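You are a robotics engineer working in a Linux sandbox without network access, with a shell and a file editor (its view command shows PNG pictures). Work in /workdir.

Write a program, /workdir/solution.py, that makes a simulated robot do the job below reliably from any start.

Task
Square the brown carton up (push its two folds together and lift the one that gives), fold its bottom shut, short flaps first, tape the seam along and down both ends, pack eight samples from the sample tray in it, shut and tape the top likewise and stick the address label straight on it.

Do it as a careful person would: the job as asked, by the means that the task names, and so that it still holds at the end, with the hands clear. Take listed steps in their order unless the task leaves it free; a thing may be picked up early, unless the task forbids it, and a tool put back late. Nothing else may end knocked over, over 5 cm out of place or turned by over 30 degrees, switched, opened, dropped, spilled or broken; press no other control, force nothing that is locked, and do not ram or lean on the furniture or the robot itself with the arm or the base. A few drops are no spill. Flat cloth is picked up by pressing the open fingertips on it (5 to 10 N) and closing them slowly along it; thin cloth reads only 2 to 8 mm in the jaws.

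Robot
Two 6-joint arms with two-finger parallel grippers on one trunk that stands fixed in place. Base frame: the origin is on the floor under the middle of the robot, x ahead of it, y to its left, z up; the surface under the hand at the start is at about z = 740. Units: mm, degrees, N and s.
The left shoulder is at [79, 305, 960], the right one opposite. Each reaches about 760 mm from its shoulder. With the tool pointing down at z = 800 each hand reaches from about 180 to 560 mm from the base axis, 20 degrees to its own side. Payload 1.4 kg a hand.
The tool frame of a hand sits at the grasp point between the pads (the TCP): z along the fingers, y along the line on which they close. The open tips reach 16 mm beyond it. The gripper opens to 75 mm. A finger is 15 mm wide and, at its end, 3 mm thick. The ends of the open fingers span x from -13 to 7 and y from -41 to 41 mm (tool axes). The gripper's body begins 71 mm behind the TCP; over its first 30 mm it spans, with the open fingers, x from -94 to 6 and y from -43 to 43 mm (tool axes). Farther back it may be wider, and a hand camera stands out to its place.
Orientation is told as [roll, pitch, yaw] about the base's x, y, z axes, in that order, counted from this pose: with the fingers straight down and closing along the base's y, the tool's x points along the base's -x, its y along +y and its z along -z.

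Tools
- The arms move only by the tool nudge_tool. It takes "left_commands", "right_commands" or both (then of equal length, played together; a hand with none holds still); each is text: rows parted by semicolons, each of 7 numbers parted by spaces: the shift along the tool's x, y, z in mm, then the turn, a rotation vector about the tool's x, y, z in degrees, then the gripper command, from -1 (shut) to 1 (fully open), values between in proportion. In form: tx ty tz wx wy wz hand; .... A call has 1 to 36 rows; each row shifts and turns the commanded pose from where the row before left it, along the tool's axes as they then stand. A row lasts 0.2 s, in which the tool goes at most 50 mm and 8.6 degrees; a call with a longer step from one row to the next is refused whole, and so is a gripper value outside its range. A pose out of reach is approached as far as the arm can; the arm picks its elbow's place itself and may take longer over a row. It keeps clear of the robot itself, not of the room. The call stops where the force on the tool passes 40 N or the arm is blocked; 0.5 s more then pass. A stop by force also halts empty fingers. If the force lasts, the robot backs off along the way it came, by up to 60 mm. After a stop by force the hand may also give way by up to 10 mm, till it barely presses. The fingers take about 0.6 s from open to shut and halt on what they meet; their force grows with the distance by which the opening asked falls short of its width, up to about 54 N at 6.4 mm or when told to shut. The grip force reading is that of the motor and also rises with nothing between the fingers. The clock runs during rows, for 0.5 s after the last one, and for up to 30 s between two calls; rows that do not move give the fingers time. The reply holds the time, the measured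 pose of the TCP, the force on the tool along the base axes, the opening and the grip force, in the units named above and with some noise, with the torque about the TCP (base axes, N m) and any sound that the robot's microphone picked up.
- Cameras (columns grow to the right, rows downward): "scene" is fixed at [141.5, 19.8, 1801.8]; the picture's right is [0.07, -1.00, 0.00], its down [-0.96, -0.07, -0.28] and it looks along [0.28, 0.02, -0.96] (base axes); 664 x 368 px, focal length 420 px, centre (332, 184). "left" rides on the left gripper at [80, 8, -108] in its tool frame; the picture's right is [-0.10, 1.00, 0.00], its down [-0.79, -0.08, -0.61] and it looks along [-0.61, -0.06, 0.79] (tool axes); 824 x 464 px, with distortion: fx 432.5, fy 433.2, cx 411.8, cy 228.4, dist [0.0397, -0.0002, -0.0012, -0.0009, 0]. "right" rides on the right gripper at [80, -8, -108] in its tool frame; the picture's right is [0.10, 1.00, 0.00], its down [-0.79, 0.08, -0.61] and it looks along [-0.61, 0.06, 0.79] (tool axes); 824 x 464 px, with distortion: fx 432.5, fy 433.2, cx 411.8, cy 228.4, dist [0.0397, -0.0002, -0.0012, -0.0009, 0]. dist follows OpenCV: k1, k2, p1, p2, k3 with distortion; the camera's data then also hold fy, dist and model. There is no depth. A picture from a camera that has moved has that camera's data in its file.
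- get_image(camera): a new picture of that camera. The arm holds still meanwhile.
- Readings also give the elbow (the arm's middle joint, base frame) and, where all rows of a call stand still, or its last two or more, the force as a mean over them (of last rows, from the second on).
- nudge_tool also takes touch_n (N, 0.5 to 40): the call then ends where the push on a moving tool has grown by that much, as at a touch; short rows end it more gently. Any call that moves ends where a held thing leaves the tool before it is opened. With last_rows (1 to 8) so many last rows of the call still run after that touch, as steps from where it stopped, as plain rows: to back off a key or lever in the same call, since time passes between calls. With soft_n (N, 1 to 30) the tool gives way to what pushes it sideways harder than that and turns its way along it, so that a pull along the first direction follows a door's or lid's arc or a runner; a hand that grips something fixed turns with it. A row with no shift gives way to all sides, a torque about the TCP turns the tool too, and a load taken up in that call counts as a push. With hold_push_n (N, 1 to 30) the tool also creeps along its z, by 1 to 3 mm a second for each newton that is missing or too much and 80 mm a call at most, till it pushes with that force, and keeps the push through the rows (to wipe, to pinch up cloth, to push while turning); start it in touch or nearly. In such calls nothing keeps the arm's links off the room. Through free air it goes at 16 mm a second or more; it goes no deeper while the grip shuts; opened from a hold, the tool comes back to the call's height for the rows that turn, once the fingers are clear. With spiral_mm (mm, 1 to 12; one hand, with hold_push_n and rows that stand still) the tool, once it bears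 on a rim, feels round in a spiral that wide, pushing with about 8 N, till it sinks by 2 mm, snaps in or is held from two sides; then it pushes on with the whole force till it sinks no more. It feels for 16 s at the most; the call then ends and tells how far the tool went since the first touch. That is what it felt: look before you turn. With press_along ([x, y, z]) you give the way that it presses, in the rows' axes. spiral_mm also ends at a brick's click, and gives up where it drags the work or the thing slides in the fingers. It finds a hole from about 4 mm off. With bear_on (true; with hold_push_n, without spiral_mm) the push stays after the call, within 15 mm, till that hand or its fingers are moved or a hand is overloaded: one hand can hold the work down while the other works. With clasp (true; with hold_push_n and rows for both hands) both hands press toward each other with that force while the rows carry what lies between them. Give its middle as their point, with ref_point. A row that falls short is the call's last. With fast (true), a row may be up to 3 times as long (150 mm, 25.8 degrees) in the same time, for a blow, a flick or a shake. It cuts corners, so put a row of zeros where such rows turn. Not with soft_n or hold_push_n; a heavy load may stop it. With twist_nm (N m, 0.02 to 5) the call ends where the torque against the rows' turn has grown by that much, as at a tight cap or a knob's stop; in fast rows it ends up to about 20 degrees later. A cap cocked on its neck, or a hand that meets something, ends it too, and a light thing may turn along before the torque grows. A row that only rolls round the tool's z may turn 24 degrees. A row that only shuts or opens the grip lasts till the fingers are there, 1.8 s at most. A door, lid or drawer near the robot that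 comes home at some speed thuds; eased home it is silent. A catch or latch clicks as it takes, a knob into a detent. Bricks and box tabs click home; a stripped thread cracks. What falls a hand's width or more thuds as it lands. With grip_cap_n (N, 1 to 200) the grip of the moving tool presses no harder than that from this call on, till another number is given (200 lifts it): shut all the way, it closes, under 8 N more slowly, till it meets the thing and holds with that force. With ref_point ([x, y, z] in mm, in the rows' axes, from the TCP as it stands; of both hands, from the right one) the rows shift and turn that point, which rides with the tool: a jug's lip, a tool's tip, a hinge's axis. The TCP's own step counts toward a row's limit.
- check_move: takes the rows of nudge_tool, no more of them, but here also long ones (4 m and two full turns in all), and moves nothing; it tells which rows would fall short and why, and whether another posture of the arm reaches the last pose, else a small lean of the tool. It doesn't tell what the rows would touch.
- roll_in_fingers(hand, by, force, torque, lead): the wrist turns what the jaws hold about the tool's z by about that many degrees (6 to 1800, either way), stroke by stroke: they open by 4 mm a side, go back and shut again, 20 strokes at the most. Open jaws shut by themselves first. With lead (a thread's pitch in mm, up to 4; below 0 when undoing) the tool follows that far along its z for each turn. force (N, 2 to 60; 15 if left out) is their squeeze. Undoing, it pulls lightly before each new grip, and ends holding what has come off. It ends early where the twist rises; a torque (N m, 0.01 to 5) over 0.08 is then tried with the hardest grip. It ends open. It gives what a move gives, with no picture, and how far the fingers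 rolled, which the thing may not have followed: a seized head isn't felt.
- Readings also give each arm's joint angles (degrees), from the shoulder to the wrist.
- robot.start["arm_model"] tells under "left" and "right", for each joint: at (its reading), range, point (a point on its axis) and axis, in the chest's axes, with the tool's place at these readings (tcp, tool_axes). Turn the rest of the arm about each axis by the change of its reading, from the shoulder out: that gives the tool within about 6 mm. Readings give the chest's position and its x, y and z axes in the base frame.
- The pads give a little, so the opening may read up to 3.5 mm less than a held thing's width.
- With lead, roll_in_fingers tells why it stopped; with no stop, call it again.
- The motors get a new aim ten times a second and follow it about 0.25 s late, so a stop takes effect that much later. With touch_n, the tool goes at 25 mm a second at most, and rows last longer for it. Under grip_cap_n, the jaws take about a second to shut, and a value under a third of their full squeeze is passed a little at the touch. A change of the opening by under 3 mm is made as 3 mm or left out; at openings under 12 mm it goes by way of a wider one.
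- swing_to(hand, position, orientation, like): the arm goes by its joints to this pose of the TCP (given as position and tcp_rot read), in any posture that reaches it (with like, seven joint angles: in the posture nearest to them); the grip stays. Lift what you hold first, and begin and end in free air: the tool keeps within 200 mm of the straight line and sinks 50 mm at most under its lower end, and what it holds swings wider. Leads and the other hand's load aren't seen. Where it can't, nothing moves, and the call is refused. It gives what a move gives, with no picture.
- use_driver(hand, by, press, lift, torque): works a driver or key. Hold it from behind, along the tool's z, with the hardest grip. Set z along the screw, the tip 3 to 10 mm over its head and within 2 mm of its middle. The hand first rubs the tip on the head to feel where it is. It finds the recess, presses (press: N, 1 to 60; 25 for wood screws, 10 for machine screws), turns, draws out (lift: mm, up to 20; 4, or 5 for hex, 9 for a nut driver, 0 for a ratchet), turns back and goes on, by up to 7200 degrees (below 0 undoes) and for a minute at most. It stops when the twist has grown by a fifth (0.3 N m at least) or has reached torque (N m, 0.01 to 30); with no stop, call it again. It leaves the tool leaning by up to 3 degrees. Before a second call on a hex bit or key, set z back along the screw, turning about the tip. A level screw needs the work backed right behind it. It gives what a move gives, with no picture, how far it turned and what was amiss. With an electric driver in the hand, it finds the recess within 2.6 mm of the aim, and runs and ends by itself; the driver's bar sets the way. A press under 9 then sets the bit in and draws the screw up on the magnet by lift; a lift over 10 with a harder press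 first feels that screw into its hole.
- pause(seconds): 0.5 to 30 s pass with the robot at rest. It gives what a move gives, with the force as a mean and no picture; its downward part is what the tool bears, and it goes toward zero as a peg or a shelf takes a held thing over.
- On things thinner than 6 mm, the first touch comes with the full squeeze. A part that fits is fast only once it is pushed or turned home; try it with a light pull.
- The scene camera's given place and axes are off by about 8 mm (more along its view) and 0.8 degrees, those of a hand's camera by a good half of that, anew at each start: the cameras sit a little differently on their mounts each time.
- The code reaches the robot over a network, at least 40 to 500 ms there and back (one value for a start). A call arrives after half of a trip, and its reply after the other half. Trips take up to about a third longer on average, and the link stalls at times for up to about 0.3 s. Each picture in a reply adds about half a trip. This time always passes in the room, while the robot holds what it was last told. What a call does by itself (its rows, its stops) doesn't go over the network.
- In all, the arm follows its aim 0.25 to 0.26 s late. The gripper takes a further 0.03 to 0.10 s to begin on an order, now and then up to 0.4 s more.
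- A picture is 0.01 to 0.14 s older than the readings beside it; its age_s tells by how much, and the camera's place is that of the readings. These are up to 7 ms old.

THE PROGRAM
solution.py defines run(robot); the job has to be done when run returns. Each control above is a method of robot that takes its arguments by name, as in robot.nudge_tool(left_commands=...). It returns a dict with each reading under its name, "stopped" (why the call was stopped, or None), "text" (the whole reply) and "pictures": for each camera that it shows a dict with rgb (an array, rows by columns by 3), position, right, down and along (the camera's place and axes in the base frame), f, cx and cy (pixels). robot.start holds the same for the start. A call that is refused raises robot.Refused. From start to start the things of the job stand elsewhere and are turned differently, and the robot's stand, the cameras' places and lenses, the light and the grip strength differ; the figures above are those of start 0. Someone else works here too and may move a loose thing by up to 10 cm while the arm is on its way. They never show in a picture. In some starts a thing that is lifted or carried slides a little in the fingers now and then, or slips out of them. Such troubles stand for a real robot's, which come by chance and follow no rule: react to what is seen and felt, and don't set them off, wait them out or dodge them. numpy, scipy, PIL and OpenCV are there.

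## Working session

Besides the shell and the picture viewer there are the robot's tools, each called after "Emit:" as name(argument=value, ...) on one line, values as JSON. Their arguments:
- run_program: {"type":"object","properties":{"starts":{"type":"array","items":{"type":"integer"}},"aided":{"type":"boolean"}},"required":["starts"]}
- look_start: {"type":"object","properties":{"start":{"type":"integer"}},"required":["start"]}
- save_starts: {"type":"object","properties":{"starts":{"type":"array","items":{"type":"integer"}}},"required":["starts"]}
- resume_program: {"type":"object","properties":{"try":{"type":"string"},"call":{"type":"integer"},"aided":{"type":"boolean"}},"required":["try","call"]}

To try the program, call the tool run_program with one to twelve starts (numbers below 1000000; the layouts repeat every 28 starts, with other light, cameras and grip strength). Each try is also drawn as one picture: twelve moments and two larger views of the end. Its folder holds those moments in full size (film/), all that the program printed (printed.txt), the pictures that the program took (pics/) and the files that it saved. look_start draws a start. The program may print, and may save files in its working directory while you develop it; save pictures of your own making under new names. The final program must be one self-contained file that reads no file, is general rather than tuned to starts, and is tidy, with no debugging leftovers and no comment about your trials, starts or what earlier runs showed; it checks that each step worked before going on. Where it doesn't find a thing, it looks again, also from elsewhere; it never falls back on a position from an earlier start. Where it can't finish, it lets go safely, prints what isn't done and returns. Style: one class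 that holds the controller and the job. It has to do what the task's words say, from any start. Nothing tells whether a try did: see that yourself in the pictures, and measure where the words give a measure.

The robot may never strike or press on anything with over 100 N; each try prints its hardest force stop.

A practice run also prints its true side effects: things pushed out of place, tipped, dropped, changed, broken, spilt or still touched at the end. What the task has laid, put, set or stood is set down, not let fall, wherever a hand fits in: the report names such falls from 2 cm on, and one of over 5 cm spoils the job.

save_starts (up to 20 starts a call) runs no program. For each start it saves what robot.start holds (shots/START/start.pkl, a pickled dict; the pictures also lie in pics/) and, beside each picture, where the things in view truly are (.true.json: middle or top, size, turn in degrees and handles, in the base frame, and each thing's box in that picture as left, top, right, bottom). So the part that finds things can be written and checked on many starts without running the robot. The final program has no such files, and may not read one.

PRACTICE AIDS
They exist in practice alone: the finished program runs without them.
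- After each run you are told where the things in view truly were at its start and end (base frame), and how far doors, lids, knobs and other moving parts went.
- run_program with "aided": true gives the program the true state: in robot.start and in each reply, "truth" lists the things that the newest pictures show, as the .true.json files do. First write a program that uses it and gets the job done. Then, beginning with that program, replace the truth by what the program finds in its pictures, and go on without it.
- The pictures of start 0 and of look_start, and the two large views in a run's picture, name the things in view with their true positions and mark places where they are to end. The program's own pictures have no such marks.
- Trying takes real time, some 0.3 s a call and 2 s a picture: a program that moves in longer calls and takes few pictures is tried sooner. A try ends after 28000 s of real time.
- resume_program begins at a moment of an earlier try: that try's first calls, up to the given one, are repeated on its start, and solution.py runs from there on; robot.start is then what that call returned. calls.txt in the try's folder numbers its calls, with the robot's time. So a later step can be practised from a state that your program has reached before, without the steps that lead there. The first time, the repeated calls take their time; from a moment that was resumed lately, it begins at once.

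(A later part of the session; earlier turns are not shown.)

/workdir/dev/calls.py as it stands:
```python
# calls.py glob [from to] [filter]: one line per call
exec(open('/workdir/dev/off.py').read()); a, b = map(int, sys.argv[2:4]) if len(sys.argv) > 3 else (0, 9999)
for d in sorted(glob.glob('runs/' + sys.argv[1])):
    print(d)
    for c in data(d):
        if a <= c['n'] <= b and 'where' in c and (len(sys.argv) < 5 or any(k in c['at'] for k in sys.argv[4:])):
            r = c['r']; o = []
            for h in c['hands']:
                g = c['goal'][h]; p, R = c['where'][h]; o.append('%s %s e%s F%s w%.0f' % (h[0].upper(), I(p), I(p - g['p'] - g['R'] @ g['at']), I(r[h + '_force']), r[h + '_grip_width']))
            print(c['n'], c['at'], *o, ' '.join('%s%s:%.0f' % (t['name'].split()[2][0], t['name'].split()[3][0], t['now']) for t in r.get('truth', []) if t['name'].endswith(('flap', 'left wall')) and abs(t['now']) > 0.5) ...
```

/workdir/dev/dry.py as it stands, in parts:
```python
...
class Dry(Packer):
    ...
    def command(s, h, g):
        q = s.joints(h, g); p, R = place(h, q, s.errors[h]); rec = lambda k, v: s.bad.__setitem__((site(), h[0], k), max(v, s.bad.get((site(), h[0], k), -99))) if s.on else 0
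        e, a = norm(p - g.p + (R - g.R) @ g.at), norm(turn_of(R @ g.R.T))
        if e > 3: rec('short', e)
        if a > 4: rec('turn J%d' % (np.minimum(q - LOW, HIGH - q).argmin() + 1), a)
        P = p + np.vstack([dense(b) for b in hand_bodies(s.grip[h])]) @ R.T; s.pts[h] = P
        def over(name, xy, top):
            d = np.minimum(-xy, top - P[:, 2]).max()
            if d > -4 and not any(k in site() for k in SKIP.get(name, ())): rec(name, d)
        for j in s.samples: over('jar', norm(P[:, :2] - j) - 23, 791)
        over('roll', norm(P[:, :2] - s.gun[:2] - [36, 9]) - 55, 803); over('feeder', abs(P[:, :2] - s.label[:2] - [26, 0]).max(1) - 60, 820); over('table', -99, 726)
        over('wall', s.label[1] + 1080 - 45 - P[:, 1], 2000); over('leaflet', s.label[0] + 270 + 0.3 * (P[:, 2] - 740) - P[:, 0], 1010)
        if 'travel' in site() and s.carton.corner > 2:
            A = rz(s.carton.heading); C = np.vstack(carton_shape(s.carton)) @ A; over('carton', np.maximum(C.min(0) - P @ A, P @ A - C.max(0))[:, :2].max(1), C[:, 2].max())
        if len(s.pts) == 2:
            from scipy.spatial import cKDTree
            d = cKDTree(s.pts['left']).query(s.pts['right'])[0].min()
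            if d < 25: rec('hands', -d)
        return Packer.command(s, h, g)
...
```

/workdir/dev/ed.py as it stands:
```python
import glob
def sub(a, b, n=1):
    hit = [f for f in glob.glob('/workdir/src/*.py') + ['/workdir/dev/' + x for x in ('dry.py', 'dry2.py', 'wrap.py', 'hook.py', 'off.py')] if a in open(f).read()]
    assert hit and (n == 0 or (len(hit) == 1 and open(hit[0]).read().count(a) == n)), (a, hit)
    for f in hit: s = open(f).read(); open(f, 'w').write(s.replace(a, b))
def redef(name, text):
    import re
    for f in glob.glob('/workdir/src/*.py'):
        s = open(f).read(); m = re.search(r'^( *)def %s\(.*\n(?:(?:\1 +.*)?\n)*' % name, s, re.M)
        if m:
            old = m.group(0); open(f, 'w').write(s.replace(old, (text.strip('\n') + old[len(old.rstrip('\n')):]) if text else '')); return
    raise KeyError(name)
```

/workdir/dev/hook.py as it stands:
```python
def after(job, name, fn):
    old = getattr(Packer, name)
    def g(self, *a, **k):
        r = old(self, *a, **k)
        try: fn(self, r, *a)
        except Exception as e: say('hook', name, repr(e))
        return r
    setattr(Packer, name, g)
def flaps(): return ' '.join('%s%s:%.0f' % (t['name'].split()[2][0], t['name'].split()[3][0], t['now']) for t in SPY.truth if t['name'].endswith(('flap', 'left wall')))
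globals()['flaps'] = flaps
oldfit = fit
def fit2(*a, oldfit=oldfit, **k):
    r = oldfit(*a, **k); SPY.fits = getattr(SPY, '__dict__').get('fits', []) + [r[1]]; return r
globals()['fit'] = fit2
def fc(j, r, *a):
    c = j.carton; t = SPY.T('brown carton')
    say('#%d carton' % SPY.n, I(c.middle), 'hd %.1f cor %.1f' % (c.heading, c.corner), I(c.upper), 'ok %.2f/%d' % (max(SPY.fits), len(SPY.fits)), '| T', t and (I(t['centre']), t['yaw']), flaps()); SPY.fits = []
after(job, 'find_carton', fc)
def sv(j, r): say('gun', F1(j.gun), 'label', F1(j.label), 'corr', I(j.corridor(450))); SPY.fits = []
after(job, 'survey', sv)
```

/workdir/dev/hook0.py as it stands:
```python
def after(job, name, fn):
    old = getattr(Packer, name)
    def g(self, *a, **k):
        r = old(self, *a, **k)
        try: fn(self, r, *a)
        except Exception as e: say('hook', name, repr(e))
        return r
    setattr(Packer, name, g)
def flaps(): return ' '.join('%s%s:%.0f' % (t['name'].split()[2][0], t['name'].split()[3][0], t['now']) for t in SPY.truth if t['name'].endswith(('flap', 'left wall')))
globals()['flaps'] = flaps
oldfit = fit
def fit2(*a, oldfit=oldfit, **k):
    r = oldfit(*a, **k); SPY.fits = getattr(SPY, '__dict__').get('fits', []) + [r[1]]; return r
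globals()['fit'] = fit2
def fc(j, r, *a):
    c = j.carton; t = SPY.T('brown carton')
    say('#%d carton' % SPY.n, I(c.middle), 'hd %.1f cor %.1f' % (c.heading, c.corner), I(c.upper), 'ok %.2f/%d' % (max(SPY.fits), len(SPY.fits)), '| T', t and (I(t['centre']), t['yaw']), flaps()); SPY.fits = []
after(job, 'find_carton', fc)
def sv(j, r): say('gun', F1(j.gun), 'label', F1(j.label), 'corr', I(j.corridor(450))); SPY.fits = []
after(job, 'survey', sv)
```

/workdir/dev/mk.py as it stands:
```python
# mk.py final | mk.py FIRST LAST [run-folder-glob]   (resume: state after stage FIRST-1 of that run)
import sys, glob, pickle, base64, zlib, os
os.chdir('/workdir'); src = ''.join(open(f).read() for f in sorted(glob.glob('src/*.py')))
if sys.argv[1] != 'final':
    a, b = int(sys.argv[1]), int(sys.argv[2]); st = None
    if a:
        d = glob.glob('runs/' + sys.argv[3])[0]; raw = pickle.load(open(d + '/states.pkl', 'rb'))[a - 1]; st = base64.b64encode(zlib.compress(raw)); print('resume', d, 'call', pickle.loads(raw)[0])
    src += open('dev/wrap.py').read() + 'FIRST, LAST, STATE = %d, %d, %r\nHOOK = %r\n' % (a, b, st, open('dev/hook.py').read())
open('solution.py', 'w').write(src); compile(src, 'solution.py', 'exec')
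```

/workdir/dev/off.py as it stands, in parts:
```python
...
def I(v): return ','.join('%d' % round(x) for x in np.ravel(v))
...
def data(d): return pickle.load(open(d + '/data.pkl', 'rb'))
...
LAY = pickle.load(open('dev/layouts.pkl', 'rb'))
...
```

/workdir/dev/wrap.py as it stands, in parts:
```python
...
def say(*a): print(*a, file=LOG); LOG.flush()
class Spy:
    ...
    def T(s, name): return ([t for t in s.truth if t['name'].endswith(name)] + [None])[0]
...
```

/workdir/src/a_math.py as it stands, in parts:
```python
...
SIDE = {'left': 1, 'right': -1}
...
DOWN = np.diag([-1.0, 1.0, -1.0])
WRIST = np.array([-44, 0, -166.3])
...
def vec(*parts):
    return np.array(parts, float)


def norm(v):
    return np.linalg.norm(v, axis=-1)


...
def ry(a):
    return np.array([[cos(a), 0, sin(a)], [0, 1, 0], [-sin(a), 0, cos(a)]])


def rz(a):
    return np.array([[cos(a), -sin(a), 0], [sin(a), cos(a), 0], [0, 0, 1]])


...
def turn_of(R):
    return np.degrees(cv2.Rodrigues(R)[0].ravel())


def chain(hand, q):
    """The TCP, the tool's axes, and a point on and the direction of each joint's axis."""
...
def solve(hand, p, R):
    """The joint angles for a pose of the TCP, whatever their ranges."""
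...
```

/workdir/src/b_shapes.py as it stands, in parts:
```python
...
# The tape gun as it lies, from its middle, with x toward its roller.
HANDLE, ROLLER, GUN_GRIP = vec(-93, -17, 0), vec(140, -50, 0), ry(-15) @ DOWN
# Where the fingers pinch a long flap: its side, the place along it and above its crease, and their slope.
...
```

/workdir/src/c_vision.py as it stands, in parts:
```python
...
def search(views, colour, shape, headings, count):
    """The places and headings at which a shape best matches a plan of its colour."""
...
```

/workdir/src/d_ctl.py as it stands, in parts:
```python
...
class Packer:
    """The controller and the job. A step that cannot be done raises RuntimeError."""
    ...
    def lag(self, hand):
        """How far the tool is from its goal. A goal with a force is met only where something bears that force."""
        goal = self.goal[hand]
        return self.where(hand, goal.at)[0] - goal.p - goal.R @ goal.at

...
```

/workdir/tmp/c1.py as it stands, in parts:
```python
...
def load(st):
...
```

```bash
cd /workdir && cat runs/071_start22/log.txt; python dev/calls.py 071_start22 88 146 | cut -c1-190
```

```text
== 2 stand #87 t175
#100 carton 397,-17,872 hd 91.8 cor 87.2 2,2,-2,3 ok 0.95/2 | T ('333,-11,871', -88.0) lb:1 rb:1 fb:0 lw:87
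== 3 short #100 t204
#108 carton 398,-16,872 hd 92.1 cor 87.4 0,85,-2,85 ok 0.85/1 | T ('335,-11,871', -88.0) fb:-1 lb:85 rb:86 lw:87
== 4 long #108 t246
#128 carton 484,-38,872 hd 59.5 cor 87.1 43,85,-1,85 ok 0.87/1 | T ('434,9,871', -120.0) fb:-1 rb:88 lb:84 bb:42
#142 carton 433,-45,872 hd 14.9 cor 89.1 42,85,43,85 ok 0.92/1 | T ('426,36,871', -164.0) fb:42 rb:86 bb:41 lb:86
== 5 tape #142 t373
FAIL #145 RuntimeError('right hand out of reach, approached as far as the arm can') [('tape', 979), ('take_gun', 937), ('move', 568), ('play', 556)]
runs/071_start22
88 tip_over:825 L 440,80,831 e-5,0,0 F-1,0,2 w50 R 436,-245,831 e-2,-1,0 F0,0,3 w50 lw:89 lt:1 
89 both:577 L 440,32,835 e0,0,3 F-2,12,3 w50 R 434,-197,830 e-2,-1,-2 F1,-11,1 w50 lw:90 rb:8 lb:9 lt:1 
90 both:577 L 434,46,876 e0,2,-2 F-1,9,-2 w50 R 429,-184,876 e-1,-1,-3 F0,-10,-3 w50 lw:90 rb:8 lb:8 
91 both:577 L 427,59,900 e-1,2,-2 F0,9,-2 w50 R 426,-172,902 e1,-2,0 F-2,-9,0 w50 lw:89 rb:9 lb:8 lt:1 
92 both:577 L 421,71,911 e-2,1,0 F-2,9,-1 w50 R 421,-159,910 e1,-2,0 F-2,-9,-1 w50 lw:89 rb:8 lb:8 
93 both:577 L 414,85,904 e-2,1,1 F-3,9,-2 w50 R 416,-146,901 e1,-2,-2 F-3,-8,-1 w50 lw:89 lb:8 rb:8 
94 both:577 L 408,96,883 e-2,0,2 F-3,8,2 w50 R 411,-133,881 e1,-2,0 F-1,-8,-1 w50 lw:88 lb:7 rb:8 
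95 both:577 L 408,96,873 e-2,0,4 F0,8,2 w50 R 407,-133,870 e-3,-2,1 F0,-9,2 w50 lw:88 lb:8 rb:9 
96 both:577 L 409,140,871 e-1,-1,2 F-1,-1,0 w50 R 410,-175,870 e0,1,0 F-3,1,0 w50 lw:87 lb:1 rb:1 
97 find_carton:722 L 287,132,1046 e-2,0,1 F2,-1,1 w75 R 279,-158,1045 e-2,1,-1 F1,0,1 w75 lb:1 rb:1 lw:87 
101 fold_short_flaps:863 L 388,143,986 e-3,3,1 F-2,0,-1 w0 R 398,-177,985 e-3,-2,-1 F1,0,1 w0 rb:1 lb:1 lw:87 
102 both:577 L 397,52,887 e2,-11,6 F-3,-1,1 w0 R 403,-87,885 e4,11,4 F-4,0,2 w0 rb:142 lb:139 lw:87 
103 fold_short_flaps:865 rb:142 lb:140 lw:87 
104 both:577 L 394,70,969 e-1,0,-2 F1,0,-1 w0 R 398,-107,970 e-1,-2,-2 F-2,0,-1 w0 lb:85 rb:86 lw:87 fb:-1 
105 find_carton:722 L 290,132,1038 e0,0,0 F0,0,-1 w75 R 281,-157,1039 e-1,1,-1 F1,0,0 w75 fb:-1 lb:85 rb:86 lw:87 
109 pinch:874 R 476,-156,994 e-3,-1,-3 F5,0,0 w37 rb:86 bb:-1 fb:-1 lb:85 
110 pinch:875 R 476,-99,964 e-1,0,0 F1,0,1 w37 rb:86 bb:-1 fb:-1 
111 pinch:877 R 476,-99,962 e-2,0,-2 F0,-2,0 w3 rb:86 fb:-1 
112 lead:888 R 479,-141,963 e-4,1,-3 F2,0,1 w3 rb:86 fb:-1 
113 fold_long_flaps:904 L 418,-27,1038 e-1,1,0 F-4,0,-2 w0 rb:86 fb:-1 
114 fold_long_flaps:905 L 399,-76,926 e-2,0,6 F0,1,4 w0 rb:95 fb:-1 
115 lead:888 R 455,-129,952 e-2,3,2 F1,0,4 w3 rb:96 bb:46 fb:-1 
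116 fold_long_flaps:907 L 423,-7,1036 e-3,2,-2 F-2,1,-1 w0 rb:88 bb:47 fb:-1 lb:86 
117 park:855 L 339,295,978 e-3,-2,-2 F2,1,1 w0 rb:88 bb:47 fb:-1 
118 lead:888 R 383,-112,955 e0,4,1 F-1,-2,1 w3 rb:88 bb:45 fb:-1 
119 lead:888 R 381,-103,942 e1,5,8 F-2,0,8 w3 rb:89 bb:73 fb:-4 
120 crease:926 rb:89 bb:74 fb:-4 
121 lead:888 R 384,-118,957 e0,0,1 F0,0,0 w3 rb:88 bb:43 fb:-1 
122 lead:888 R 485,-136,958 e-1,-1,0 F-1,-1,0 w3 rb:88 bb:42 fb:-1 
123 let_go:894 R 485,-136,956 e0,-1,-1 F-2,0,0 w19 rb:88 bb:42 fb:-1 
124 let_go:895 R 443,-171,978 e0,0,-1 F1,1,0 w19 rb:88 bb:42 fb:-1 
125 find_carton:722 L 359,107,1036 e-3,1,-1 F-1,1,-2 w75 R 349,-158,1039 e-1,1,0 F-1,-1,-2 w75 fb:-1 rb:88 lb:84 bb:42 
129 pinch:874 R 342,-124,987 e-1,-1,-1 F0,0,1 w39 rb:88 fb:-1 bb:42 lb:84 
130 pinch:875 R 372,-72,965 e-3,-1,-2 F-2,0,1 w39 rb:88 fb:-1 bb:42 lb:84 
131 pinch:877 R 374,-71,967 e-1,-1,-1 F0,0,-1 w3 rb:88 fb:-1 bb:42 lb:84 
132 lead:888 R 411,-92,939 e1,0,4 F-2,0,4 w3 rb:89 fb:75 bb:41 
133 crease:926 rb:89 fb:75 bb:41 
134 lead:888 R 398,-85,959 e-1,0,1 F2,0,0 w3 rb:86 fb:42 bb:41 
135 lead:888 R 333,-42,960 e-1,1,0 F2,1,-1 w3 rb:86 fb:42 bb:41 
136 lead:888 R 335,-21,960 e-2,0,0 F0,-1,1 w3 rb:86 fb:42 bb:41 
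137 let_go:894 R 336,-20,961 e-1,1,1 F0,-1,1 w19 rb:86 fb:42 bb:41 
138 let_go:895 R 284,-46,974 e-2,1,0 F2,1,1 w19 rb:86 fb:42 bb:41 
139 find_carton:722 L 323,102,1037 e-1,0,0 F1,-1,2 w75 R 303,-177,1039 e-1,0,0 F-2,0,-1 w75 fb:42 rb:86 bb:41 
143 park:855 L 342,296,981 e0,0,2 F-2,-1,0 w75 rb:86 bb:41 fb:42 
144 take_gun:936 R 269,-389,849 e0,1,1 F1,0,2 w60 fb:42 
145 take_gun:937 R 265,-390,790 e0,0,17 F0,0,1 w60 fb:42  row 7 (row 7: the arm would meet the robot's body; short by 13.0 mm and 0.0 degrees)
```

View /workdir/runs/071_start22/film.png

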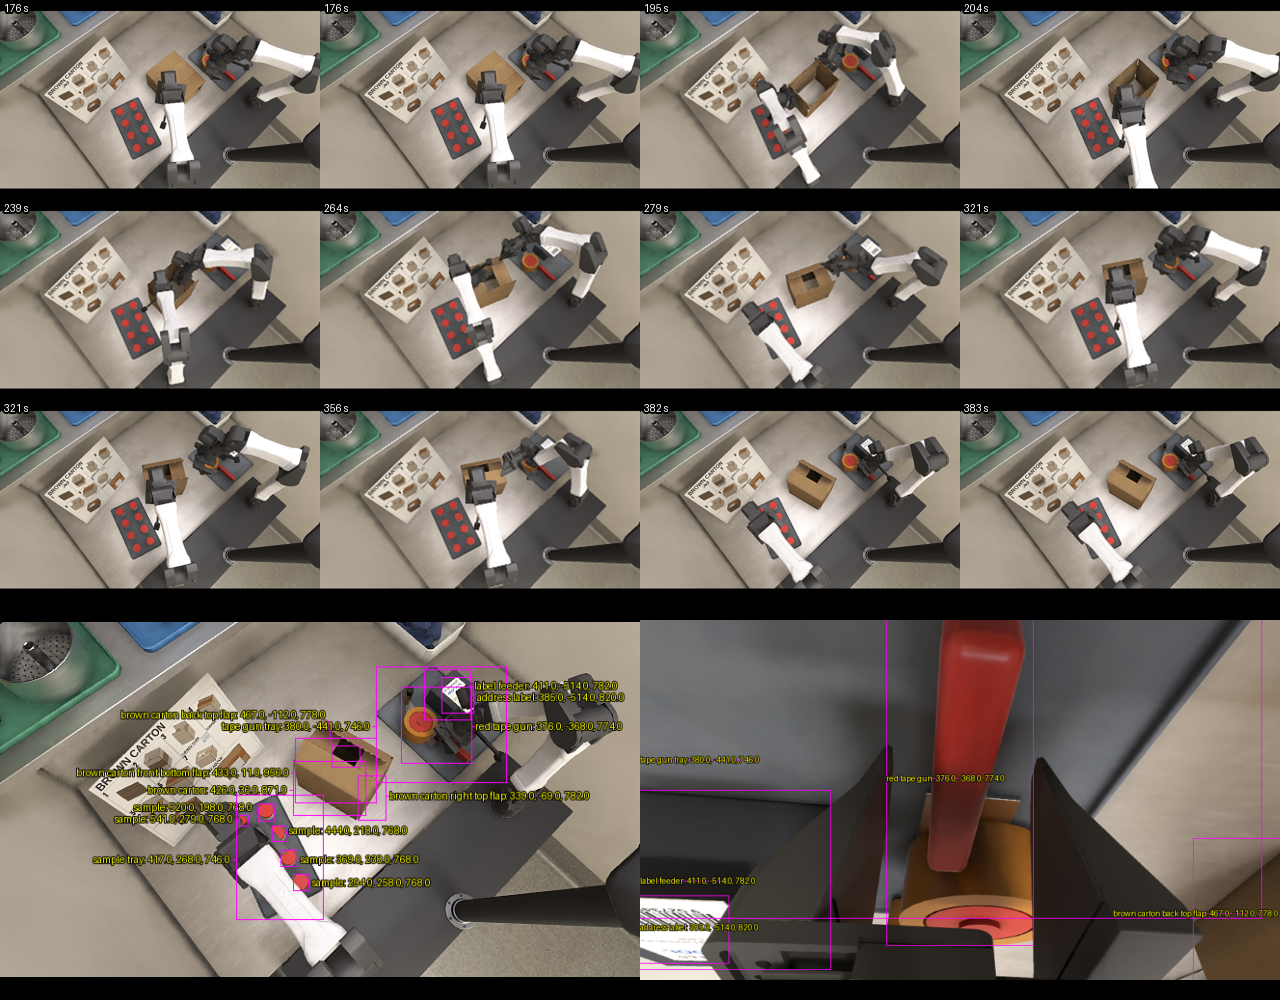

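```bash
cd /workdir && cat dev/off.py; python - <<'E'
exec(open('dev/off.py').read())
for c in data('runs/071_start22'):
    if c['n'] in (144,145): print(c['r']['text'][:1200]); print(c['sent'])
E
grep -l "meet the robot" runs/*/log.txt runs/*/printed.txt 2>/dev/null | head
```

```text
# offline helpers: load sources, replay pictures of a run
import glob, json, pickle, time, os, sys
os.chdir('/workdir'); exec(''.join(open(f).read() for f in sorted(glob.glob('src/*.py'))))
np.set_printoptions(precision=1, suppress=True, linewidth=190)
def I(v): return ','.join('%d' % round(x) for x in np.ravel(v))
def F1(v): return ','.join('%.1f' % x for x in np.ravel(v))
def folder(g): return sorted(glob.glob('runs/' + g))[-1]
def data(d): return pickle.load(open(d + '/data.pkl', 'rb'))
def shot(fn):
    j = json.load(open(fn[:-4] + '.json')); j['rgb'] = cv2.imread(fn)[..., ::-1]; j['position'] = np.array(j['position']); return j
class Replay:
    def __init__(s, d): s.d = d; s.start = pickle.load(open('shots/%d/start.pkl' % (int(d.split('start')[1]) % 28), 'rb'))
    def get_image(s, camera): return {'pictures': {camera: shot(s.fn)}}
def pics(d): return [f for f in sorted(glob.glob(d + '/pics/*.png')) if '/000_' not in f]
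def views(job, files):
    out = []
    for fn in files:
        job.robot.fn = fn; v = job.look(fn.split('_')[-1][:-4]); v.fn = fn; out.append(v)
    return out
def sheet(ims, cols=3, w=500):
    ims = [cv2.resize(np.ascontiguousarray(i), (w, w * 464 // 824), interpolation=cv2.INTER_AREA) for i in ims]
    while len(ims) % cols: ims.append(ims[0] * 0)
    cv2.imwrite('tmp/a.png', np.vstack([np.hstack(ims[i:i + cols]) for i in range(0, len(ims), cols)])[..., ::-1])
LAY = pickle.load(open('dev/layouts.pkl', 'rb'))
def draw(v, bodies, colour, reach=4):
    im = np.ascontiguousarray(v.rgb).copy(); r = outline(v, bodies, colour, reach)
    if r:
        for b in bodies: cv2.polylines(im, [cv2.convexHull(np.int32(project(v, b) * 8))], True, (0, 80, 255), 1, cv2.LINE_AA, 3)
        for p in r.found: cv2.circle(im, np.int32(p * 8), 16, (0, 255, 0), -1, cv2.LINE_AA, 3)
    return im
time: 379.9
left_position: [352.9, 299.5, 996.3]
left_tcp_rot: [0.0, -10.2, -0.4]
left_force: [-2.0, -0.5, -0.8]
left_torque: [-0.01, 0.0, 0.01]
left_grip_width: 74.8
left_grip_force: 0.0
left_joint angles: [0.1, 4.8, 0.0, 95.0, 70.0, 90.0, -0.3]
left_elbow: [102.0, 300.0, 1223.1]
right_position: [283.1, -394.1, 871.5]
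right_tcp_rot: [-0.7, -20.7, -1.6]
right_force: [0.7, -0.2, 2.1]
right_torque: [-0.01, 0.02, 0.0]
right_grip_width: 59.8
right_grip_force: 0.0
right_joint angles: [-24.0, -10.5, 0.0, 139.4, 31.6, 82.9, -21.1]
right_elbow: [34.1, -288.1, 1220.2]
right joints allow a turn about the tool's z of: [150.0, -100.0]
chest position: [0.1, -0.2, 959.9]
chest axes: [[1.0, 0.0, 0.0], [0.0, 1.0, 0.0], [0.0, 0.0, 1.0]]
{'left': array([-0.,  5., 95., 70., 90., -0.]), 'right': array([-23.9, -10.5, 139.6,  31.2,  83.2, -21. ])}
time: 382.0
left_position: [352.9, 299.6, 996.3]
left_tcp_rot: [0.0, -10.2, -0.4]
left_force: [0.2, 0.2, -0.7]
left_torque: [0.0, -0.07, 0.01]
left_grip_width: 74.8
left_grip_force: 0.1
left_joint angles: [0.1, 4.8, 0.0, 95.0, 70.0, 90.0, -0.3]
left_elbow: [102.0, 300.0, 1223.1]
right_position: [281.2, -394.3, 793.1]
right_tcp_rot: [-0.8, -20.8, -1.6]
right_force: [0.0, 0.0, 1.0]
right_torque: [0.02, 0.05, -0.03]
right_grip_width: 59.8
right_grip_force: 0.0
right_joint angles: [-24.2, 2.6, 0.0, 150.0, 7.9, 82.9, -21.2]
right_elbow: [89.0, -312.8, 1224.0]
right hand out of reach, approached as far as the arm can: row 7 (row 7: the arm would meet the robot's body; short by 13.0 mm and 0.0 degrees)
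right joints allow a turn about the tool's z of: [130.0, -100.0]
chest position: [0.1, -0.2, 959.9]
chest axes: [[1.0, 0.0, 0.0], [0.0, 1.0, 0.0], [0.0, 0.0, 1.0]]
{'left': array([-0.,  5., 95., 70., 90., -0.]), 'right': array([-24. ,   6.1, 150.9,   3.3,  83.2, -21. ])}
```

```bash
cd /workdir
cp dev/hook0.py dev/hook.py; cat >> dev/hook.py <<'E'
def trial(j):
    import re
    h = 'right'; out = []
    p0, R0, _, _ = chain(h, j.sent[h])
    for y in (-100, -200, -300, -400, -480):
        for z in (765, 800, 840, 880):
            for pitch in (0, -30):
                R = ry(pitch) @ DOWN; p = vec(400, y, z)
                rows = [np.r_[R0.T @ (p - p0), turn_of(R0.T @ R), 1]] + [np.r_[R.T @ vec(-8, 0, 0), 0, 0, 0, 1]] * 35
                r = j.robot.r.check_move(right_commands=';'.join(' '.join('%.3f' % v for v in x) for x in rows))
                if not out: say(r['text'][:900])
                out.append((y, z, pitch, r['text']))
    pickle.dump(out, open('probe.pkl', 'wb'))
Packer.stand_up = trial
E
python dev/mk.py 2 2 056_start22; cp dev/hook0.py dev/hook.py
```

```text
resume runs/056_start22 call 87
```

Emit:
resume_program(try="056_start22", call=87, aided=true)

```text
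start 22: the program ran to its end; ended at 180 s after 40 calls; force stops 0; side effects: none; picture: runs/072_start22/film.png
truly, at the start (base frame, mm): brown carton middle [409.0, 0.0, 742.0], turned -80.0 degrees; sample middle [466.0, 299.0, 768.0], turned -114.0 degrees; brown carton inside top [360.0, -8.0, 818.0], turned -80.0 degrees; sample middle [294.0, 258.0, 768.0], turned -110.0 degrees; sample middle [391.0, 319.0, 768.0], turned -103.0 degrees; sample middle [315.0, 339.0, 768.0], turned -117.0 degrees; sample middle [369.0, 238.0, 768.0], turned -96.0 degrees; sample middle [520.0, 198.0, 768.0], turned -93.0 degrees; sample middle [444.0, 218.0, 768.0], turned -107.0 degrees; sample middle [541.0, 279.0, 768.0], turned -100.0 degrees; address label middle [385.0, -514.0, 820.0], turned -90.0 degrees; brown carton front bottom flap middle [316.0, -16.0, 742.0], turned to 0.0 degrees (shut 90.0, open 0.0); brown carton left bottom flap middle [314.0, 19.0, 748.0], turned to 0.0 degrees (shut 90.0, open 0.0); sample tray middle [417.0, 268.0, 746.0], turned -105.0 degrees; brown carton back bottom flap middle [342.0, -164.0, 751.0], turned to 0.0 degrees (shut 90.0, open 0.0); brown carton left wall middle [403.0, 35.0, 748.0], turned to 2.0 degrees (shut 90.0, open 0.0)
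truly, at the end (base frame, mm): brown carton middle [454.0, -74.0, 742.0], turned -91.0 degrees; sample middle [466.0, 299.0, 768.0], turned -114.0 degrees; sample middle [294.0, 258.0, 768.0], turned -110.0 degrees; sample middle [391.0, 319.0, 768.0], turned -103.0 degrees; sample middle [315.0, 339.0, 768.0], turned -117.0 degrees; sample middle [369.0, 238.0, 768.0], turned -96.0 degrees; sample middle [520.0, 198.0, 768.0], turned -93.0 degrees; sample middle [444.0, 218.0, 768.0], turned -107.0 degrees; sample middle [541.0, 279.0, 768.0], turned -100.0 degrees; address label middle [385.0, -514.0, 820.0], turned -90.0 degrees; brown carton back bottom flap middle [360.0, -76.0, 895.0], turned to 0.0 degrees (shut 90.0, open 0.0); brown carton left bottom flap middle [365.0, 37.0, 819.0], turned to 0.0 degrees (shut 90.0, open 0.0); brown carton right bottom flap middle [362.0, -186.0, 818.0], turned to -0.0 degrees (shut 90.0, open 0.0); brown carton back wall middle [454.0, -77.0, 895.0], turned to 91.0 degrees (shut 90.0, open 0.0); brown carton left wall middle [455.0, 36.0, 819.0], turned to 89.0 degrees (shut 90.0, open 0.0); brown carton right wall middle [452.0, -187.0, 819.0], turned to 89.0 degrees (shut 90.0, open 0.0)
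truly, parts that move: brown carton front bottom flap turns from 90 (shut) to 0 (open) degrees: 0 at the start, 0 to 0 on the way, 0 at the end; brown carton left bottom flap turns from 90 (shut) to 0 (open) degrees: 0 at the start, 0 to 0 on the way, 0 at the end; brown carton back bottom flap turns from 90 (shut) to 0 (open) degrees: 0 at the start, 0 to 0 on the way, 0 at the end; brown carton left wall turns from 90 (shut) to 0 (open) degrees: 2 at the start, 2 to 89 on the way, 89 at the end; brown carton right bottom flap turns from 90 (shut) to 0 (open) degrees: -0 at the start, -0 to -0 on the way, -0 at the end; brown carton back wall turns from 90 (shut) to 0 (open) degrees: 91 at the start, 91 to 91 on the way, 91 at the end; brown carton right wall turns from 90 (shut) to 0 (open) degrees: 89 at the start, 89 to 89 on the way, 89 at the end
done
```

```bash
cd /workdir && head -c 700 runs/072_start22/log.txt; echo; python - <<'E'
exec(open('dev/off.py').read()); import re
for y,z,pitch,t in pickle.load(open('runs/072_start22/probe.pkl','rb')):
    m = re.search(r'row (\d+): ([^;]*); short by ([\d.]+)', t)
    if not m: print(y,z,pitch,'ok'); continue
    k=int(m.group(1)); x=400-8*(k-1)+float(m.group(3)); R=ry(pitch)@DOWN; p=vec(x,y,z)
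    print(y,z,pitch,'x',round(x),m.group(2)[-22:],'q',I(solve('right',p,R)),'cam',I(p+R@vec(88,-8,-119)),'wr',I(p+R@WRIST))
E
```

```text
== 2 stand #87 t175
right hand would fall short: row 31, 32, 33, 34, 35, 36 (row 31: the arm would meet the robot's body; short by 11.0 mm and 0.0 degrees; no clear posture reaches the last pose from here)
== done #87 t175

-100 765 0 x 171  meet the robot's body q 52,19,139,22,90,52 cam 83,-108,884 wr 215,-100,931
-100 765 -30 x 315  meet the robot's body q 44,21,137,-1,110,40 cam 179,-108,824 wr 270,-100,931
-100 800 0 x 172  meet the robot's body q 52,12,137,31,90,52 cam 84,-108,919 wr 216,-100,966
-100 800 -30 x 315  meet the robot's body q 44,14,135,8,110,40 cam 179,-108,859 wr 270,-100,966
-100 840 0 x 171  meet the robot's body q 52,5,133,42,90,52 cam 83,-108,959 wr 215,-100,1006
-100 840 -30 x 182  meet the robot's body q 69,-6,145,30,118,66 cam 46,-108,899 wr 137,-100,1006
-100 880 0 ok
-100 880 -30 ok
-200 765 0 x 189  meet the robot's body q 30,10,152,18,90,30 cam 101,-208,884 wr 233,-200,931
-200 765 -30 x 315  meet the robot's body q 25,12,153,-13,102,22 cam 179,-208,824 wr 270,-200,931
-200 800 0 x 172  meet the robot's body q 33,-2,152,30,90,33 cam 84,-208,919 wr 216,-200,966
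-200 800 -30 x 315  meet the robot's body q 25,3,150,-1,102,22 cam 179,-208,859 wr 270,-200,966
-200 840 0 x 172  meet the robot's body q 33,-10,147,43,90,33 cam 84,-208,959 wr 216,-200,1006
-200 840 -30 x 220  meet the robot's body q 41,-26,159,24,109,37 cam 84,-208,899 wr 175,-200,1006
-200 880 0 ok
-200 880 -30 x 146  meet the robot's body q 68,-42,154,55,118,65 cam 10,-208,939 wr 101,-200,1046
-300 765 0 x 207  meet the robot's body q 0,9,154,17,90,0 cam 119,-308,884 wr 251,-300,931
-300 765 -30 x 315  meet the robot's body q 0,9,158,-17,90,0 cam 179,-308,824 wr 270,-300,931
-300 800 0 x 217  meet the robot's body q 0,2,149,30,90,0 cam 129,-308,919 wr 261,-300,966
-300 800 -30 x 315  meet the robot's body q 0,-2,156,-4,90,0 cam 179,-308,859 wr 270,-300,966
-300 840 0 x 230  meet the robot's body q 0,-3,141,42,90,0 cam 142,-308,959 wr 274,-300,1006
-300 840 -30 x 253  meet the robot's body q 0,-30,162,18,90,0 cam 117,-308,899 wr 208,-300,1006
-300 880 0 x 223  meet the robot's body q 0,-10,137,53,90,0 cam 135,-308,999 wr 267,-300,1046
-300 880 -30 x 275  meet the robot's body q 0,-28,151,27,90,0 cam 139,-308,939 wr 230,-300,1046
-400 765 0 x 173  meet the robot's body q -32,8,155,17,90,-32 cam 85,-408,884 wr 217,-400,931
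-400 765 -30 x 315  meet the robot's body q -25,12,153,-13,78,-22 cam 179,-408,824 wr 270,-400,931
-400 800 0 x 172  meet the robot's body q -33,-2,152,30,90,-33 cam 84,-408,919 wr 216,-400,966
-400 800 -30 x 315  meet the robot's body q -25,3,150,-1,78,-22 cam 179,-408,859 wr 270,-400,966
-400 840 0 x 172  meet the robot's body q -33,-10,147,43,90,-33 cam 84,-408,959 wr 216,-400,1006
-400 840 -30 x 182  meet the robot's body q -52,-34,162,33,67,-48 cam 46,-408,899 wr 137,-400,1006
-400 880 0 x 124  meet the robot's body q -43,-25,147,58,90,-43 cam 36,-408,999 wr 168,-400,1046
-400 880 -30 x 142  meet the robot's body q -70,-42,154,57,62,-67 cam 6,-408,939 wr 97,-400,1046
-480 765 0 x 172  meet the robot's body q -49,17,143,21,90,-49 cam 84,-488,884 wr 216,-480,931
-480 765 -30 x 201  meet the robot's body q -62,8,155,1,64,-58 cam 65,-488,824 wr 156,-480,931
-480 800 0 x 172  meet the robot's body q -49,9,140,31,90,-49 cam 84,-488,919 wr 216,-480,966
-480 800 -30 x 201  meet the robot's body q -62,-1,153,13,64,-58 cam 65,-488,859 wr 156,-480,966
-480 840 0 x 169  meet the robot's body q -50,2,137,42,90,-50 cam 81,-488,959 wr 213,-480,1006
-480 840 -30 x 182  meet the robot's body q -67,-11,149,29,63,-64 cam 46,-488,899 wr 137,-480,1006
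-480 880 0 ok
-480 880 -30 ok
```

```bash
cd /workdir
python - <<'E'
exec(open('dev/ed.py').read())
sub("        over('wall',", "        over('body', np.maximum(P[:, 0] - 162 - 15, abs(P[:, 1]) - 457), 862 + 10); over('column', norm(P[:, :2] - [60, 300 * SIDE[h]]) - 65 - 15, 1020)\n        over('wall',")
E
python dev/dry.py 5 5 22 25; python - <<'E'
exec(open('/workdir/dev/ed.py').read())
sub("vec(-93, -17, 0), vec(140", "vec(-58, -17, 0), vec(140")
E
python dev/dry.py 1 6 22 25 3; python - <<'E'
exec(open('dev/off.py').read())
for k,l in sorted(LAY.items()): print(k, I(l['address label']['centre'][:2]), end=' | ')
E
```

```text
t 347.6000000000001
tape:979/take_gun:937 r body 22:21
tape:979/take_gun:938 r body 22:21
tape:979/take_gun:942 r body 22:8
tape:1001/put_gun_back:946 r body 22:0
tape:1001/put_gun_back:947 r body 22:21
tape:1001/put_gun_back:949 r body 22:21
put_gun_back:950/let_go:894 r body 22:21
put_gun_back:950/let_go:895 r body 22:17
t 389.4000000000001
square_up:807/squeeze:788 r roll 22:-3
square_up:807/squeeze:790 r roll 22:-3
square_up:807/squeeze:791 r roll 22:-1 3:-4
square_up:807/squeeze:796 l jar 22:-3
tip_over:837/travel:603 l carton 22:32 25:31 3:14
fold_short_flaps:867/travel:603 l carton 22:10 25:10 3:10
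fold_short_flaps:867/travel:603 r carton 22:10 25:10 3:10
line_up:752/travel:603 r column 25:1
line_up:764/travel:603 r column 25:1
line_up:752/travel:603 l column 3:1
line_up:764/travel:603 l column 3:1
square_up:807/squeeze:799 r turn J3 3:8
square_up:807/squeeze:801 r turn J3 3:8
tip_over:837/travel:603 r carton 3:63
0 426,-384 | 1 435,-514 | 2 485,-514 | 3 435,-364 | 4 385,-514 | 5 385,-364 | 6 385,-464 | 7 385,-414 | 8 435,-564 | 9 435,-414 | 10 435,-464 | 11 385,-414 | 12 385,-464 | 13 485,-414 | 14 535,-464 | 15 535,-514 | 16 535,-364 | 17 435,-414 | 18 485,-514 | 19 535,-364 | 20 485,-414 | 21 485,-364 | 22 385,-514 | 23 485,-414 | 24 385,-464 | 25 435,-514 | 26 535,-414 | 27 385,-464 | 
```

```bash
cd /workdir && python dev/dry.py 5 5 5 6 7 14 16; cp dev/hook0.py dev/hook.py; cat >> dev/hook.py <<'E'
def rl(j, r, *a):
    g = SPY.T('red tape gun'); c = SPY.T('brown carton')
    say('#%d roll' % SPY.n, a[-1], 'rips', r, 'lag', I(j.lag('right') @ rz(j.carton.heading)), 'F', I(np.array(j.reply['right_force']) @ rz(j.carton.heading)), 'snap' * ('snap' in j.heard), 'gun', g and I(g['centre']), 'c', c and (I(c['centre']), c['yaw']), flaps())
after(job, 'roll', rl)
E
cp dev/hook.py dev/hook0.py; python dev/mk.py 5 6 071_start22
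```

```text
t 349.20000000000005
resume runs/071_start22 call 142
```

Emit:
resume_program(try="071_start22", call=142, aided=true)

```text
start 22: the program ran to its end; ended at 447 s after 26 calls; force stops 0; side effects: fs gun is still touched; fs carton front bottom is still touched; picture: runs/073_start22/film.png
truly, at the start (base frame, mm): brown carton middle [409.0, 0.0, 742.0], turned -80.0 degrees; sample middle [466.0, 299.0, 768.0], turned -114.0 degrees; brown carton inside top [360.0, -8.0, 818.0], turned -80.0 degrees; sample middle [294.0, 258.0, 768.0], turned -110.0 degrees; sample middle [391.0, 319.0, 768.0], turned -103.0 degrees; sample middle [315.0, 339.0, 768.0], turned -117.0 degrees; sample middle [369.0, 238.0, 768.0], turned -96.0 degrees; sample middle [520.0, 198.0, 768.0], turned -93.0 degrees; sample middle [444.0, 218.0, 768.0], turned -107.0 degrees; sample middle [541.0, 279.0, 768.0], turned -100.0 degrees; address label middle [385.0, -514.0, 820.0], turned -90.0 degrees; brown carton front bottom flap middle [316.0, -16.0, 742.0], turned to 0.0 degrees (shut 90.0, open 0.0); brown carton left bottom flap middle [314.0, 19.0, 748.0], turned to 0.0 degrees (shut 90.0, open 0.0); sample tray middle [417.0, 268.0, 746.0], turned -105.0 degrees; brown carton back bottom flap middle [342.0, -164.0, 751.0], turned to 0.0 degrees (shut 90.0, open 0.0); brown carton left wall middle [403.0, 35.0, 748.0], turned to 2.0 degrees (shut 90.0, open 0.0)
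truly, at the end (base frame, mm): brown carton middle [428.0, 36.0, 871.0], turned -162.0 degrees; sample middle [466.0, 299.0, 768.0], turned -114.0 degrees; brown carton inside top [452.0, -37.0, 921.0], turned -162.0 degrees; sample middle [294.0, 258.0, 768.0], turned -110.0 degrees; sample middle [391.0, 319.0, 768.0], turned -103.0 degrees; sample middle [315.0, 339.0, 768.0], turned -117.0 degrees; sample middle [369.0, 238.0, 768.0], turned -96.0 degrees; sample middle [520.0, 198.0, 768.0], turned -93.0 degrees; sample middle [444.0, 218.0, 768.0], turned -107.0 degrees; sample middle [541.0, 279.0, 768.0], turned -100.0 degrees; address label middle [385.0, -514.0, 820.0], turned -90.0 degrees; brown carton front bottom flap middle [440.0, 0.0, 927.0], turned to 90.3 degrees (shut 90.0, open 0.0); brown carton left bottom flap middle [524.0, -15.0, 923.0], turned to 90.4 degrees (shut 90.0, open 0.0); red tape gun middle [309.0, -71.0, 1027.0], turned 26.0 degrees; brown carton back bottom flap middle [471.0, -79.0, 950.0], turned to 53.3 degrees (shut 90.0, open 0.0); brown carton left wall middle [560.0, -1.0, 871.0], turned to 91.8 degrees (shut 90.0, open 0.0)
truly, parts that move: brown carton front bottom flap turns from 90 (shut) to 0 (open) degrees: 0 at the start, -4 to 90.8 on the way, 90.3 at the end; brown carton left bottom flap turns from 90 (shut) to 0 (open) degrees: 0 at the start, 0 to 139.5 on the way, 90.4 at the end; brown carton back bottom flap turns from 90 (shut) to 0 (open) degrees: 0 at the start, -0.8 to 90.8 on the way, 53.3 at the end; brown carton left wall turns from 90 (shut) to 0 (open) degrees: 2 at the start, 2 to 91.8 on the way, 91.8 at the end; brown carton right bottom flap turns from 90 (shut) to 0 (open) degrees: -0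 at the start, -0 to 142.4 on the way, 93.6 at the end; brown carton back wall turns from 90 (shut) to 0 (open) degrees: 91 at the start, 90.3 to 92.6 on the way, 90.3 at the end; brown carton right wall turns from 90 (shut) to 0 (open) degrees: 89 at the start, 86.9 to 89.9 on the way, 89.9 at the end; brown carton right top flap turns from 90 (shut) to 0 (open) degrees: -0 at the start, -0 to -0 on the way, 0 at the end
FAIL #165 RuntimeError('the tape does not part at the blade') [('tape', 997)]
```

```bash
cd /workdir; cat runs/073_start22/log.txt | cut -c1-200; python dev/calls.py 073_start22 143 160 | cut -c1-170; ls runs/073_start22/pics | tail -4
```

```text
== 5 tape #142 t373
#152 roll (126, 0, 66, -9, -2) rips 0 lag -52,24,17 F 0,0,-2  gun 528,-5,1090 c ('420,33,871', -163.0) rb:91 fb:90 bb:90
#153 roll (80, 12, 60, -3, 10) rips 0 lag -23,11,0 F 3,-1,8  gun 488,-21,1090 c ('420,33,871', -163.0) rb:97 fb:91 bb:91
#156 roll (-95, 12, 48, -3, 10) rips 0 lag -16,10,-1 F 2,0,8  gun 293,-74,1081 c ('419,34,872', -163.0) fb:91 rb:94 lb:93
#159 roll (-125, -52, 38, 7, 1) rips 0 lag -6,0,-6 F -6,-1,-2  gun 249,-89,1000 c ('420,33,871', -162.0) fb:90 lb:92 bb:53 lw:90
#160 roll (-125, -52, 44, 6, 1) rips 0 lag -6,0,-6 F -7,2,-4  gun 262,-85,1006 c ('420,33,871', -162.0) fb:90 lb:92 bb:53 lw:90
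#161 roll (-125, -52, 48, 6, 1) rips 0 lag -3,0,-6 F -8,1,-6  gun 271,-82,1010 c ('423,34,871', -162.0) fb:90 lb:92 bb:53 lw:90
#162 roll (-125, -52, 52, 6, 1) rips 0 lag -3,1,-5 F -9,-1,-5  gun 281,-79,1014 c ('424,35,871', -162.0) fb:90 lb:92 bb:53 lw:90
#163 roll (-125, -52, 56, 6, 1) rips 0 lag -3,0,-2 F -9,-1,-3  gun 290,-77,1019 c ('426,35,871', -162.0) fb:90 lb:92 bb:53 lw:90
#164 roll (-125, -52, 60, 6, 1) rips 0 lag -1,1,0 F -10,2,-4  gun 300,-74,1024 c ('428,36,871', -162.0) fb:90 lb:91 bb:53 lw:91
#165 roll (-125, -52, 64, 6, 1) rips 0 lag -2,4,3 F -11,0,-1  gun 309,-71,1027 c ('428,36,871', -162.0) fb:90 lb:90 bb:53 lw:92
FAIL #165 RuntimeError('the tape does not part at the blade') [('tape', 997)]
runs/073_start22
143 park:855 L 342,296,981 e0,-1,2 F-1,0,0 w75 rb:86 bb:41 fb:42 
144 take_gun:936 R 302,-389,849 e-2,1,1 F0,1,0 w60 fb:42 
145 take_gun:937 R 298,-390,774 e-2,0,1 F0,0,2 w60 fb:42 
146 take_gun:938 R 298,-390,773 e-2,0,0 F0,0,1 w22 fb:42 
147 take_gun:942 R 300,-392,976 e1,-2,2 F0,1,-6 w22 fb:42 
148 tape:980 R 477,-17,1190 e0,1,-1 F-2,0,-5 w22 fb:42 bb:41 lb:86 
149 tape:981 R 575,-6,961 e-2,1,0 F3,0,-3 w22 fb:42 bb:41 lb:86 rb:86 
150 tape:982 L 366,-63,1020 e-3,-1,1 F-1,3,-2 w75 rb:86 bb:41 fb:42 
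151 tape:983 L 361,-61,929 e-4,2,-1 F-3,2,24 w44 rb:90 fb:90 bb:90 
152 roll:961 R 498,-3,948 e-57,10,17 F0,0,-2 w22 rb:91 fb:90 bb:90 
153 roll:961 R 485,-20,944 e-25,5,0 F3,0,8 w22 rb:97 fb:91 bb:91 
154 lift_off:972 L 363,-63,960 e-2,0,0 F-2,4,-1 w41 rb:95 bb:89 fb:91 
155 tape:988 L 325,107,990 e0,0,0 F0,0,0 w41 fb:91 rb:94 bb:89 lb:94 
156 roll:961 R 323,-64,943 e-18,5,-1 F2,0,8 w22 fb:91 rb:94 lb:93 
157 press:968 L 460,3,964 e-1,1,0 F0,0,1 w0 fb:91 lb:93 bb:53 lw:90 
158 press:969 L 458,7,931 e-2,2,-1 F0,0,18 w0 fb:91 lb:93 bb:53 lw:90 
159 roll:961 R 305,-79,874 e-6,-1,-6 F-6,-2,-2 w22 fb:90 lb:92 bb:53 lw:90 
160 roll:961 R 306,-79,874 e-5,-2,-6 F-8,0,-4 w22 fb:90 lb:92 bb:53 lw:90 
200_left.json
200_left.png
201_right.json
201_right.png
```

View /workdir/runs/073_start22/film.png

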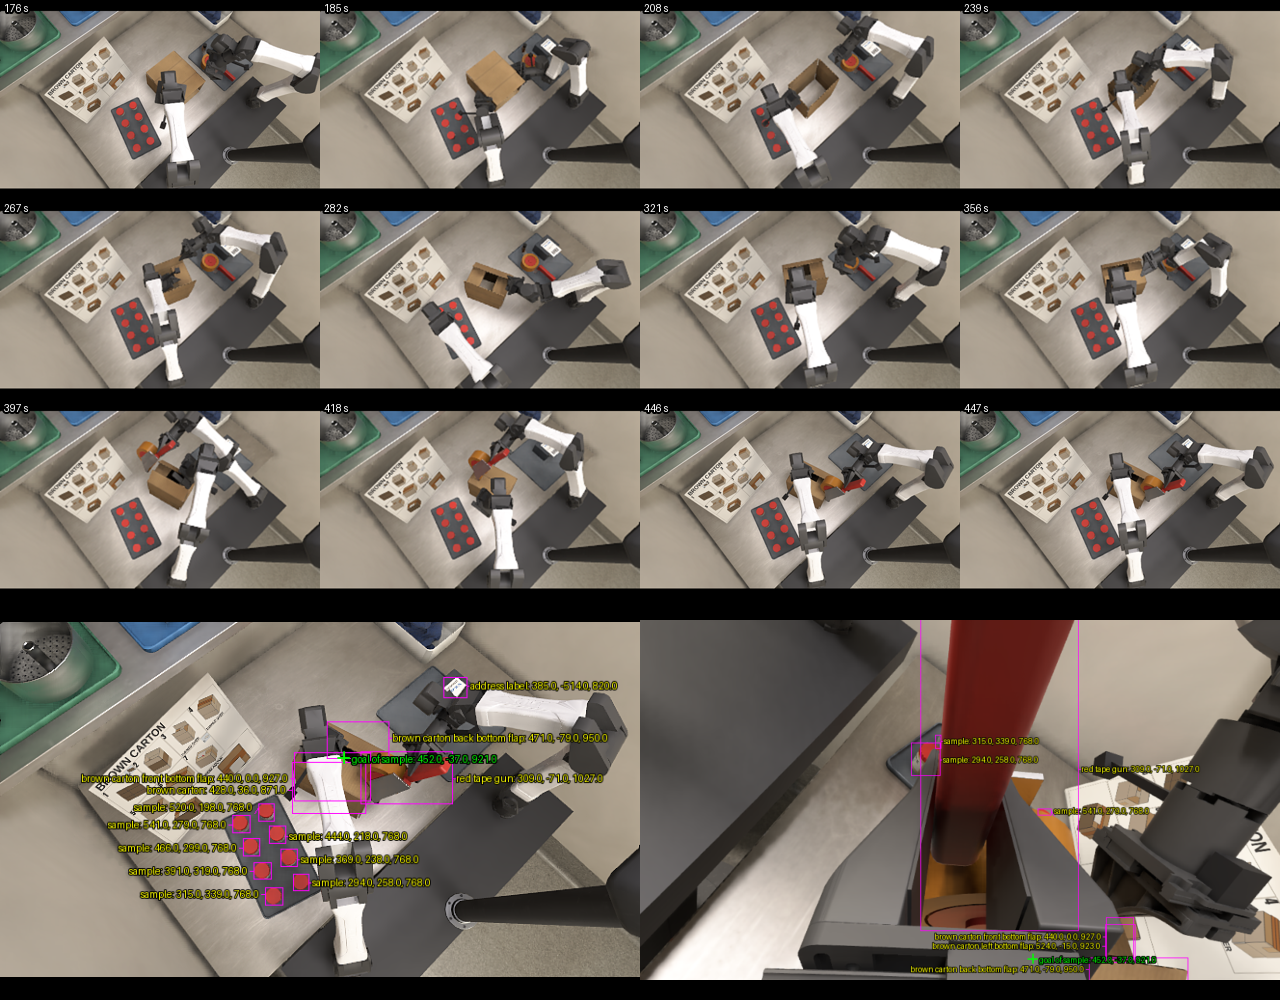

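```bash
cd /workdir && cat dev/g.py | cut -c1-260; sed -n '/^def run/,$p' dev/e13.py | cut -c1-260; cut -c1-220 runs/038_start25/log.txt | head -40
```

```text
C = V(422, -45, 927); M = rz(12)
def gst(c):
    t = c.T('inside'); g = c.T('gun')
    if not g: return c.say('#%d' % c.robot.n, 'no gun')
    a, b = M.T @ (g['centre'] - C), M.T @ (g['handles'][0] - C); om = np.arctan2(b[2] - a[2], a[0] - b[0]) + np.radians(10.4)
    c.say('#%d' % c.robot.n, c.flaps(), t and I(t['top']), t and t['yaw'], 'F', I(M.T @ c.force('left')), I(M.T @ c.force('right')), 'om %.0f' % np.degrees(om), 'roller', I(a + 140 * V(np.cos(om), 0, -np.sin(om)) - 50 * V(np.sin(om), 0, np.cos(om)) - V(0, 0, 3
def G(s, z, om, F=(0, 0, 0)): return gunl(C + M @ V(s + 4, -5, z + 3.5 - 10), 192, om, 15, M @ V(*F))
def run(robot):
    c = Ctl(robot); HS = ('left', 'right'); C = V(422, -45, 927); M = rz(12)
    def st():
        t = c.T('inside'); g = c.T('gun'); a, b = M.T @ (g['centre'] - C), M.T @ (g['handles'][0] - C); om = np.arctan2(b[2] - a[2], a[0] - b[0]) + np.radians(10.4)
        c.say('#%d' % c.robot.n, c.flaps(), t and I(t['top']), t and t['yaw'], 'F', I(M.T @ c.force('left')), I(M.T @ c.force('right')), 'om %.0f' % np.degrees(om), 'roller', I(a + 140 * V(np.cos(om), 0, -np.sin(om)) - 50 * V(np.sin(om), 0, np.cos(om)) - V(0, 
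    def G(s, z, om, F=(0, 0, 0)): return gunl(C + M @ V(s + 4, -5, z + 3.5 - 10), 192, om, 15, M @ V(*F))
    c.quiet = True
    for w in ((126, -50, 68, (-4, 0, 0)), (126, -50, 68, (-9, 0, 0)), (126, -25, 68, (-9, 0, 2)), (126, 0, 66, (-9, 0, 2)), (122, 9, 62, (-8, 0, -4)), (110, 12, 60, (-3, 0, -10)), (80, 12, 60, (-3, 0, -10)), (50, 12, 62, (-3, 0, -10))):
        c.go(right=G(*w), step=5); st()
        if w[0] in (122, 80): c.pic('left'); c.pic('scene')
    c.pic('left'); c.pic('scene')
#117 rb:93 bb:89 fb:90 422,-45,921 -168.0 F -5,-1,19 2,2,-3 om 68 roller 128,0,-45  []
#118 rb:93 bb:89 fb:90 422,-45,921 -168.0 F -5,1,18 10,0,-1 om 68 roller 128,-1,-47  []
#119 rb:93 bb:89 fb:90 422,-45,921 -168.0 F -5,1,19 2,0,-6 om 69 roller 123,-2,-22  ['heard: rip']
#120 rb:93 bb:89 fb:90 422,-45,921 -168.0 F -6,1,18 8,-1,-3 om 68 roller 117,1,4  ['heard: rip, rip']
#121 rb:93 bb:89 fb:90 422,-45,921 -168.0 F -5,0,17 8,-1,4 om 64 roller 113,1,10  []
#124 rb:93 bb:90 fb:90 422,-45,921 -168.0 F -5,0,19 1,2,5 om 61 roller 107,1,11  []
#125 rb:93 bb:90 fb:90 422,-45,921 -168.0 F -5,0,18 2,-1,8 om 61 roller 77,0,11  ['heard: rip']
#128 r 401,-54,1153 64,61,-17 e 5,1,14 5,-8,2 F 2,1,8 w22 right SHORT row 5 (row 5: the arm would meet the other arm; short by 5.0 mm and 0.0 degree heard: rip
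#128 rb:93 bb:90 fb:90 422,-45,921 -168.0 F -5,0,18 3,0,7 om 63 roller 54,1,11  ['heard: rip']
```

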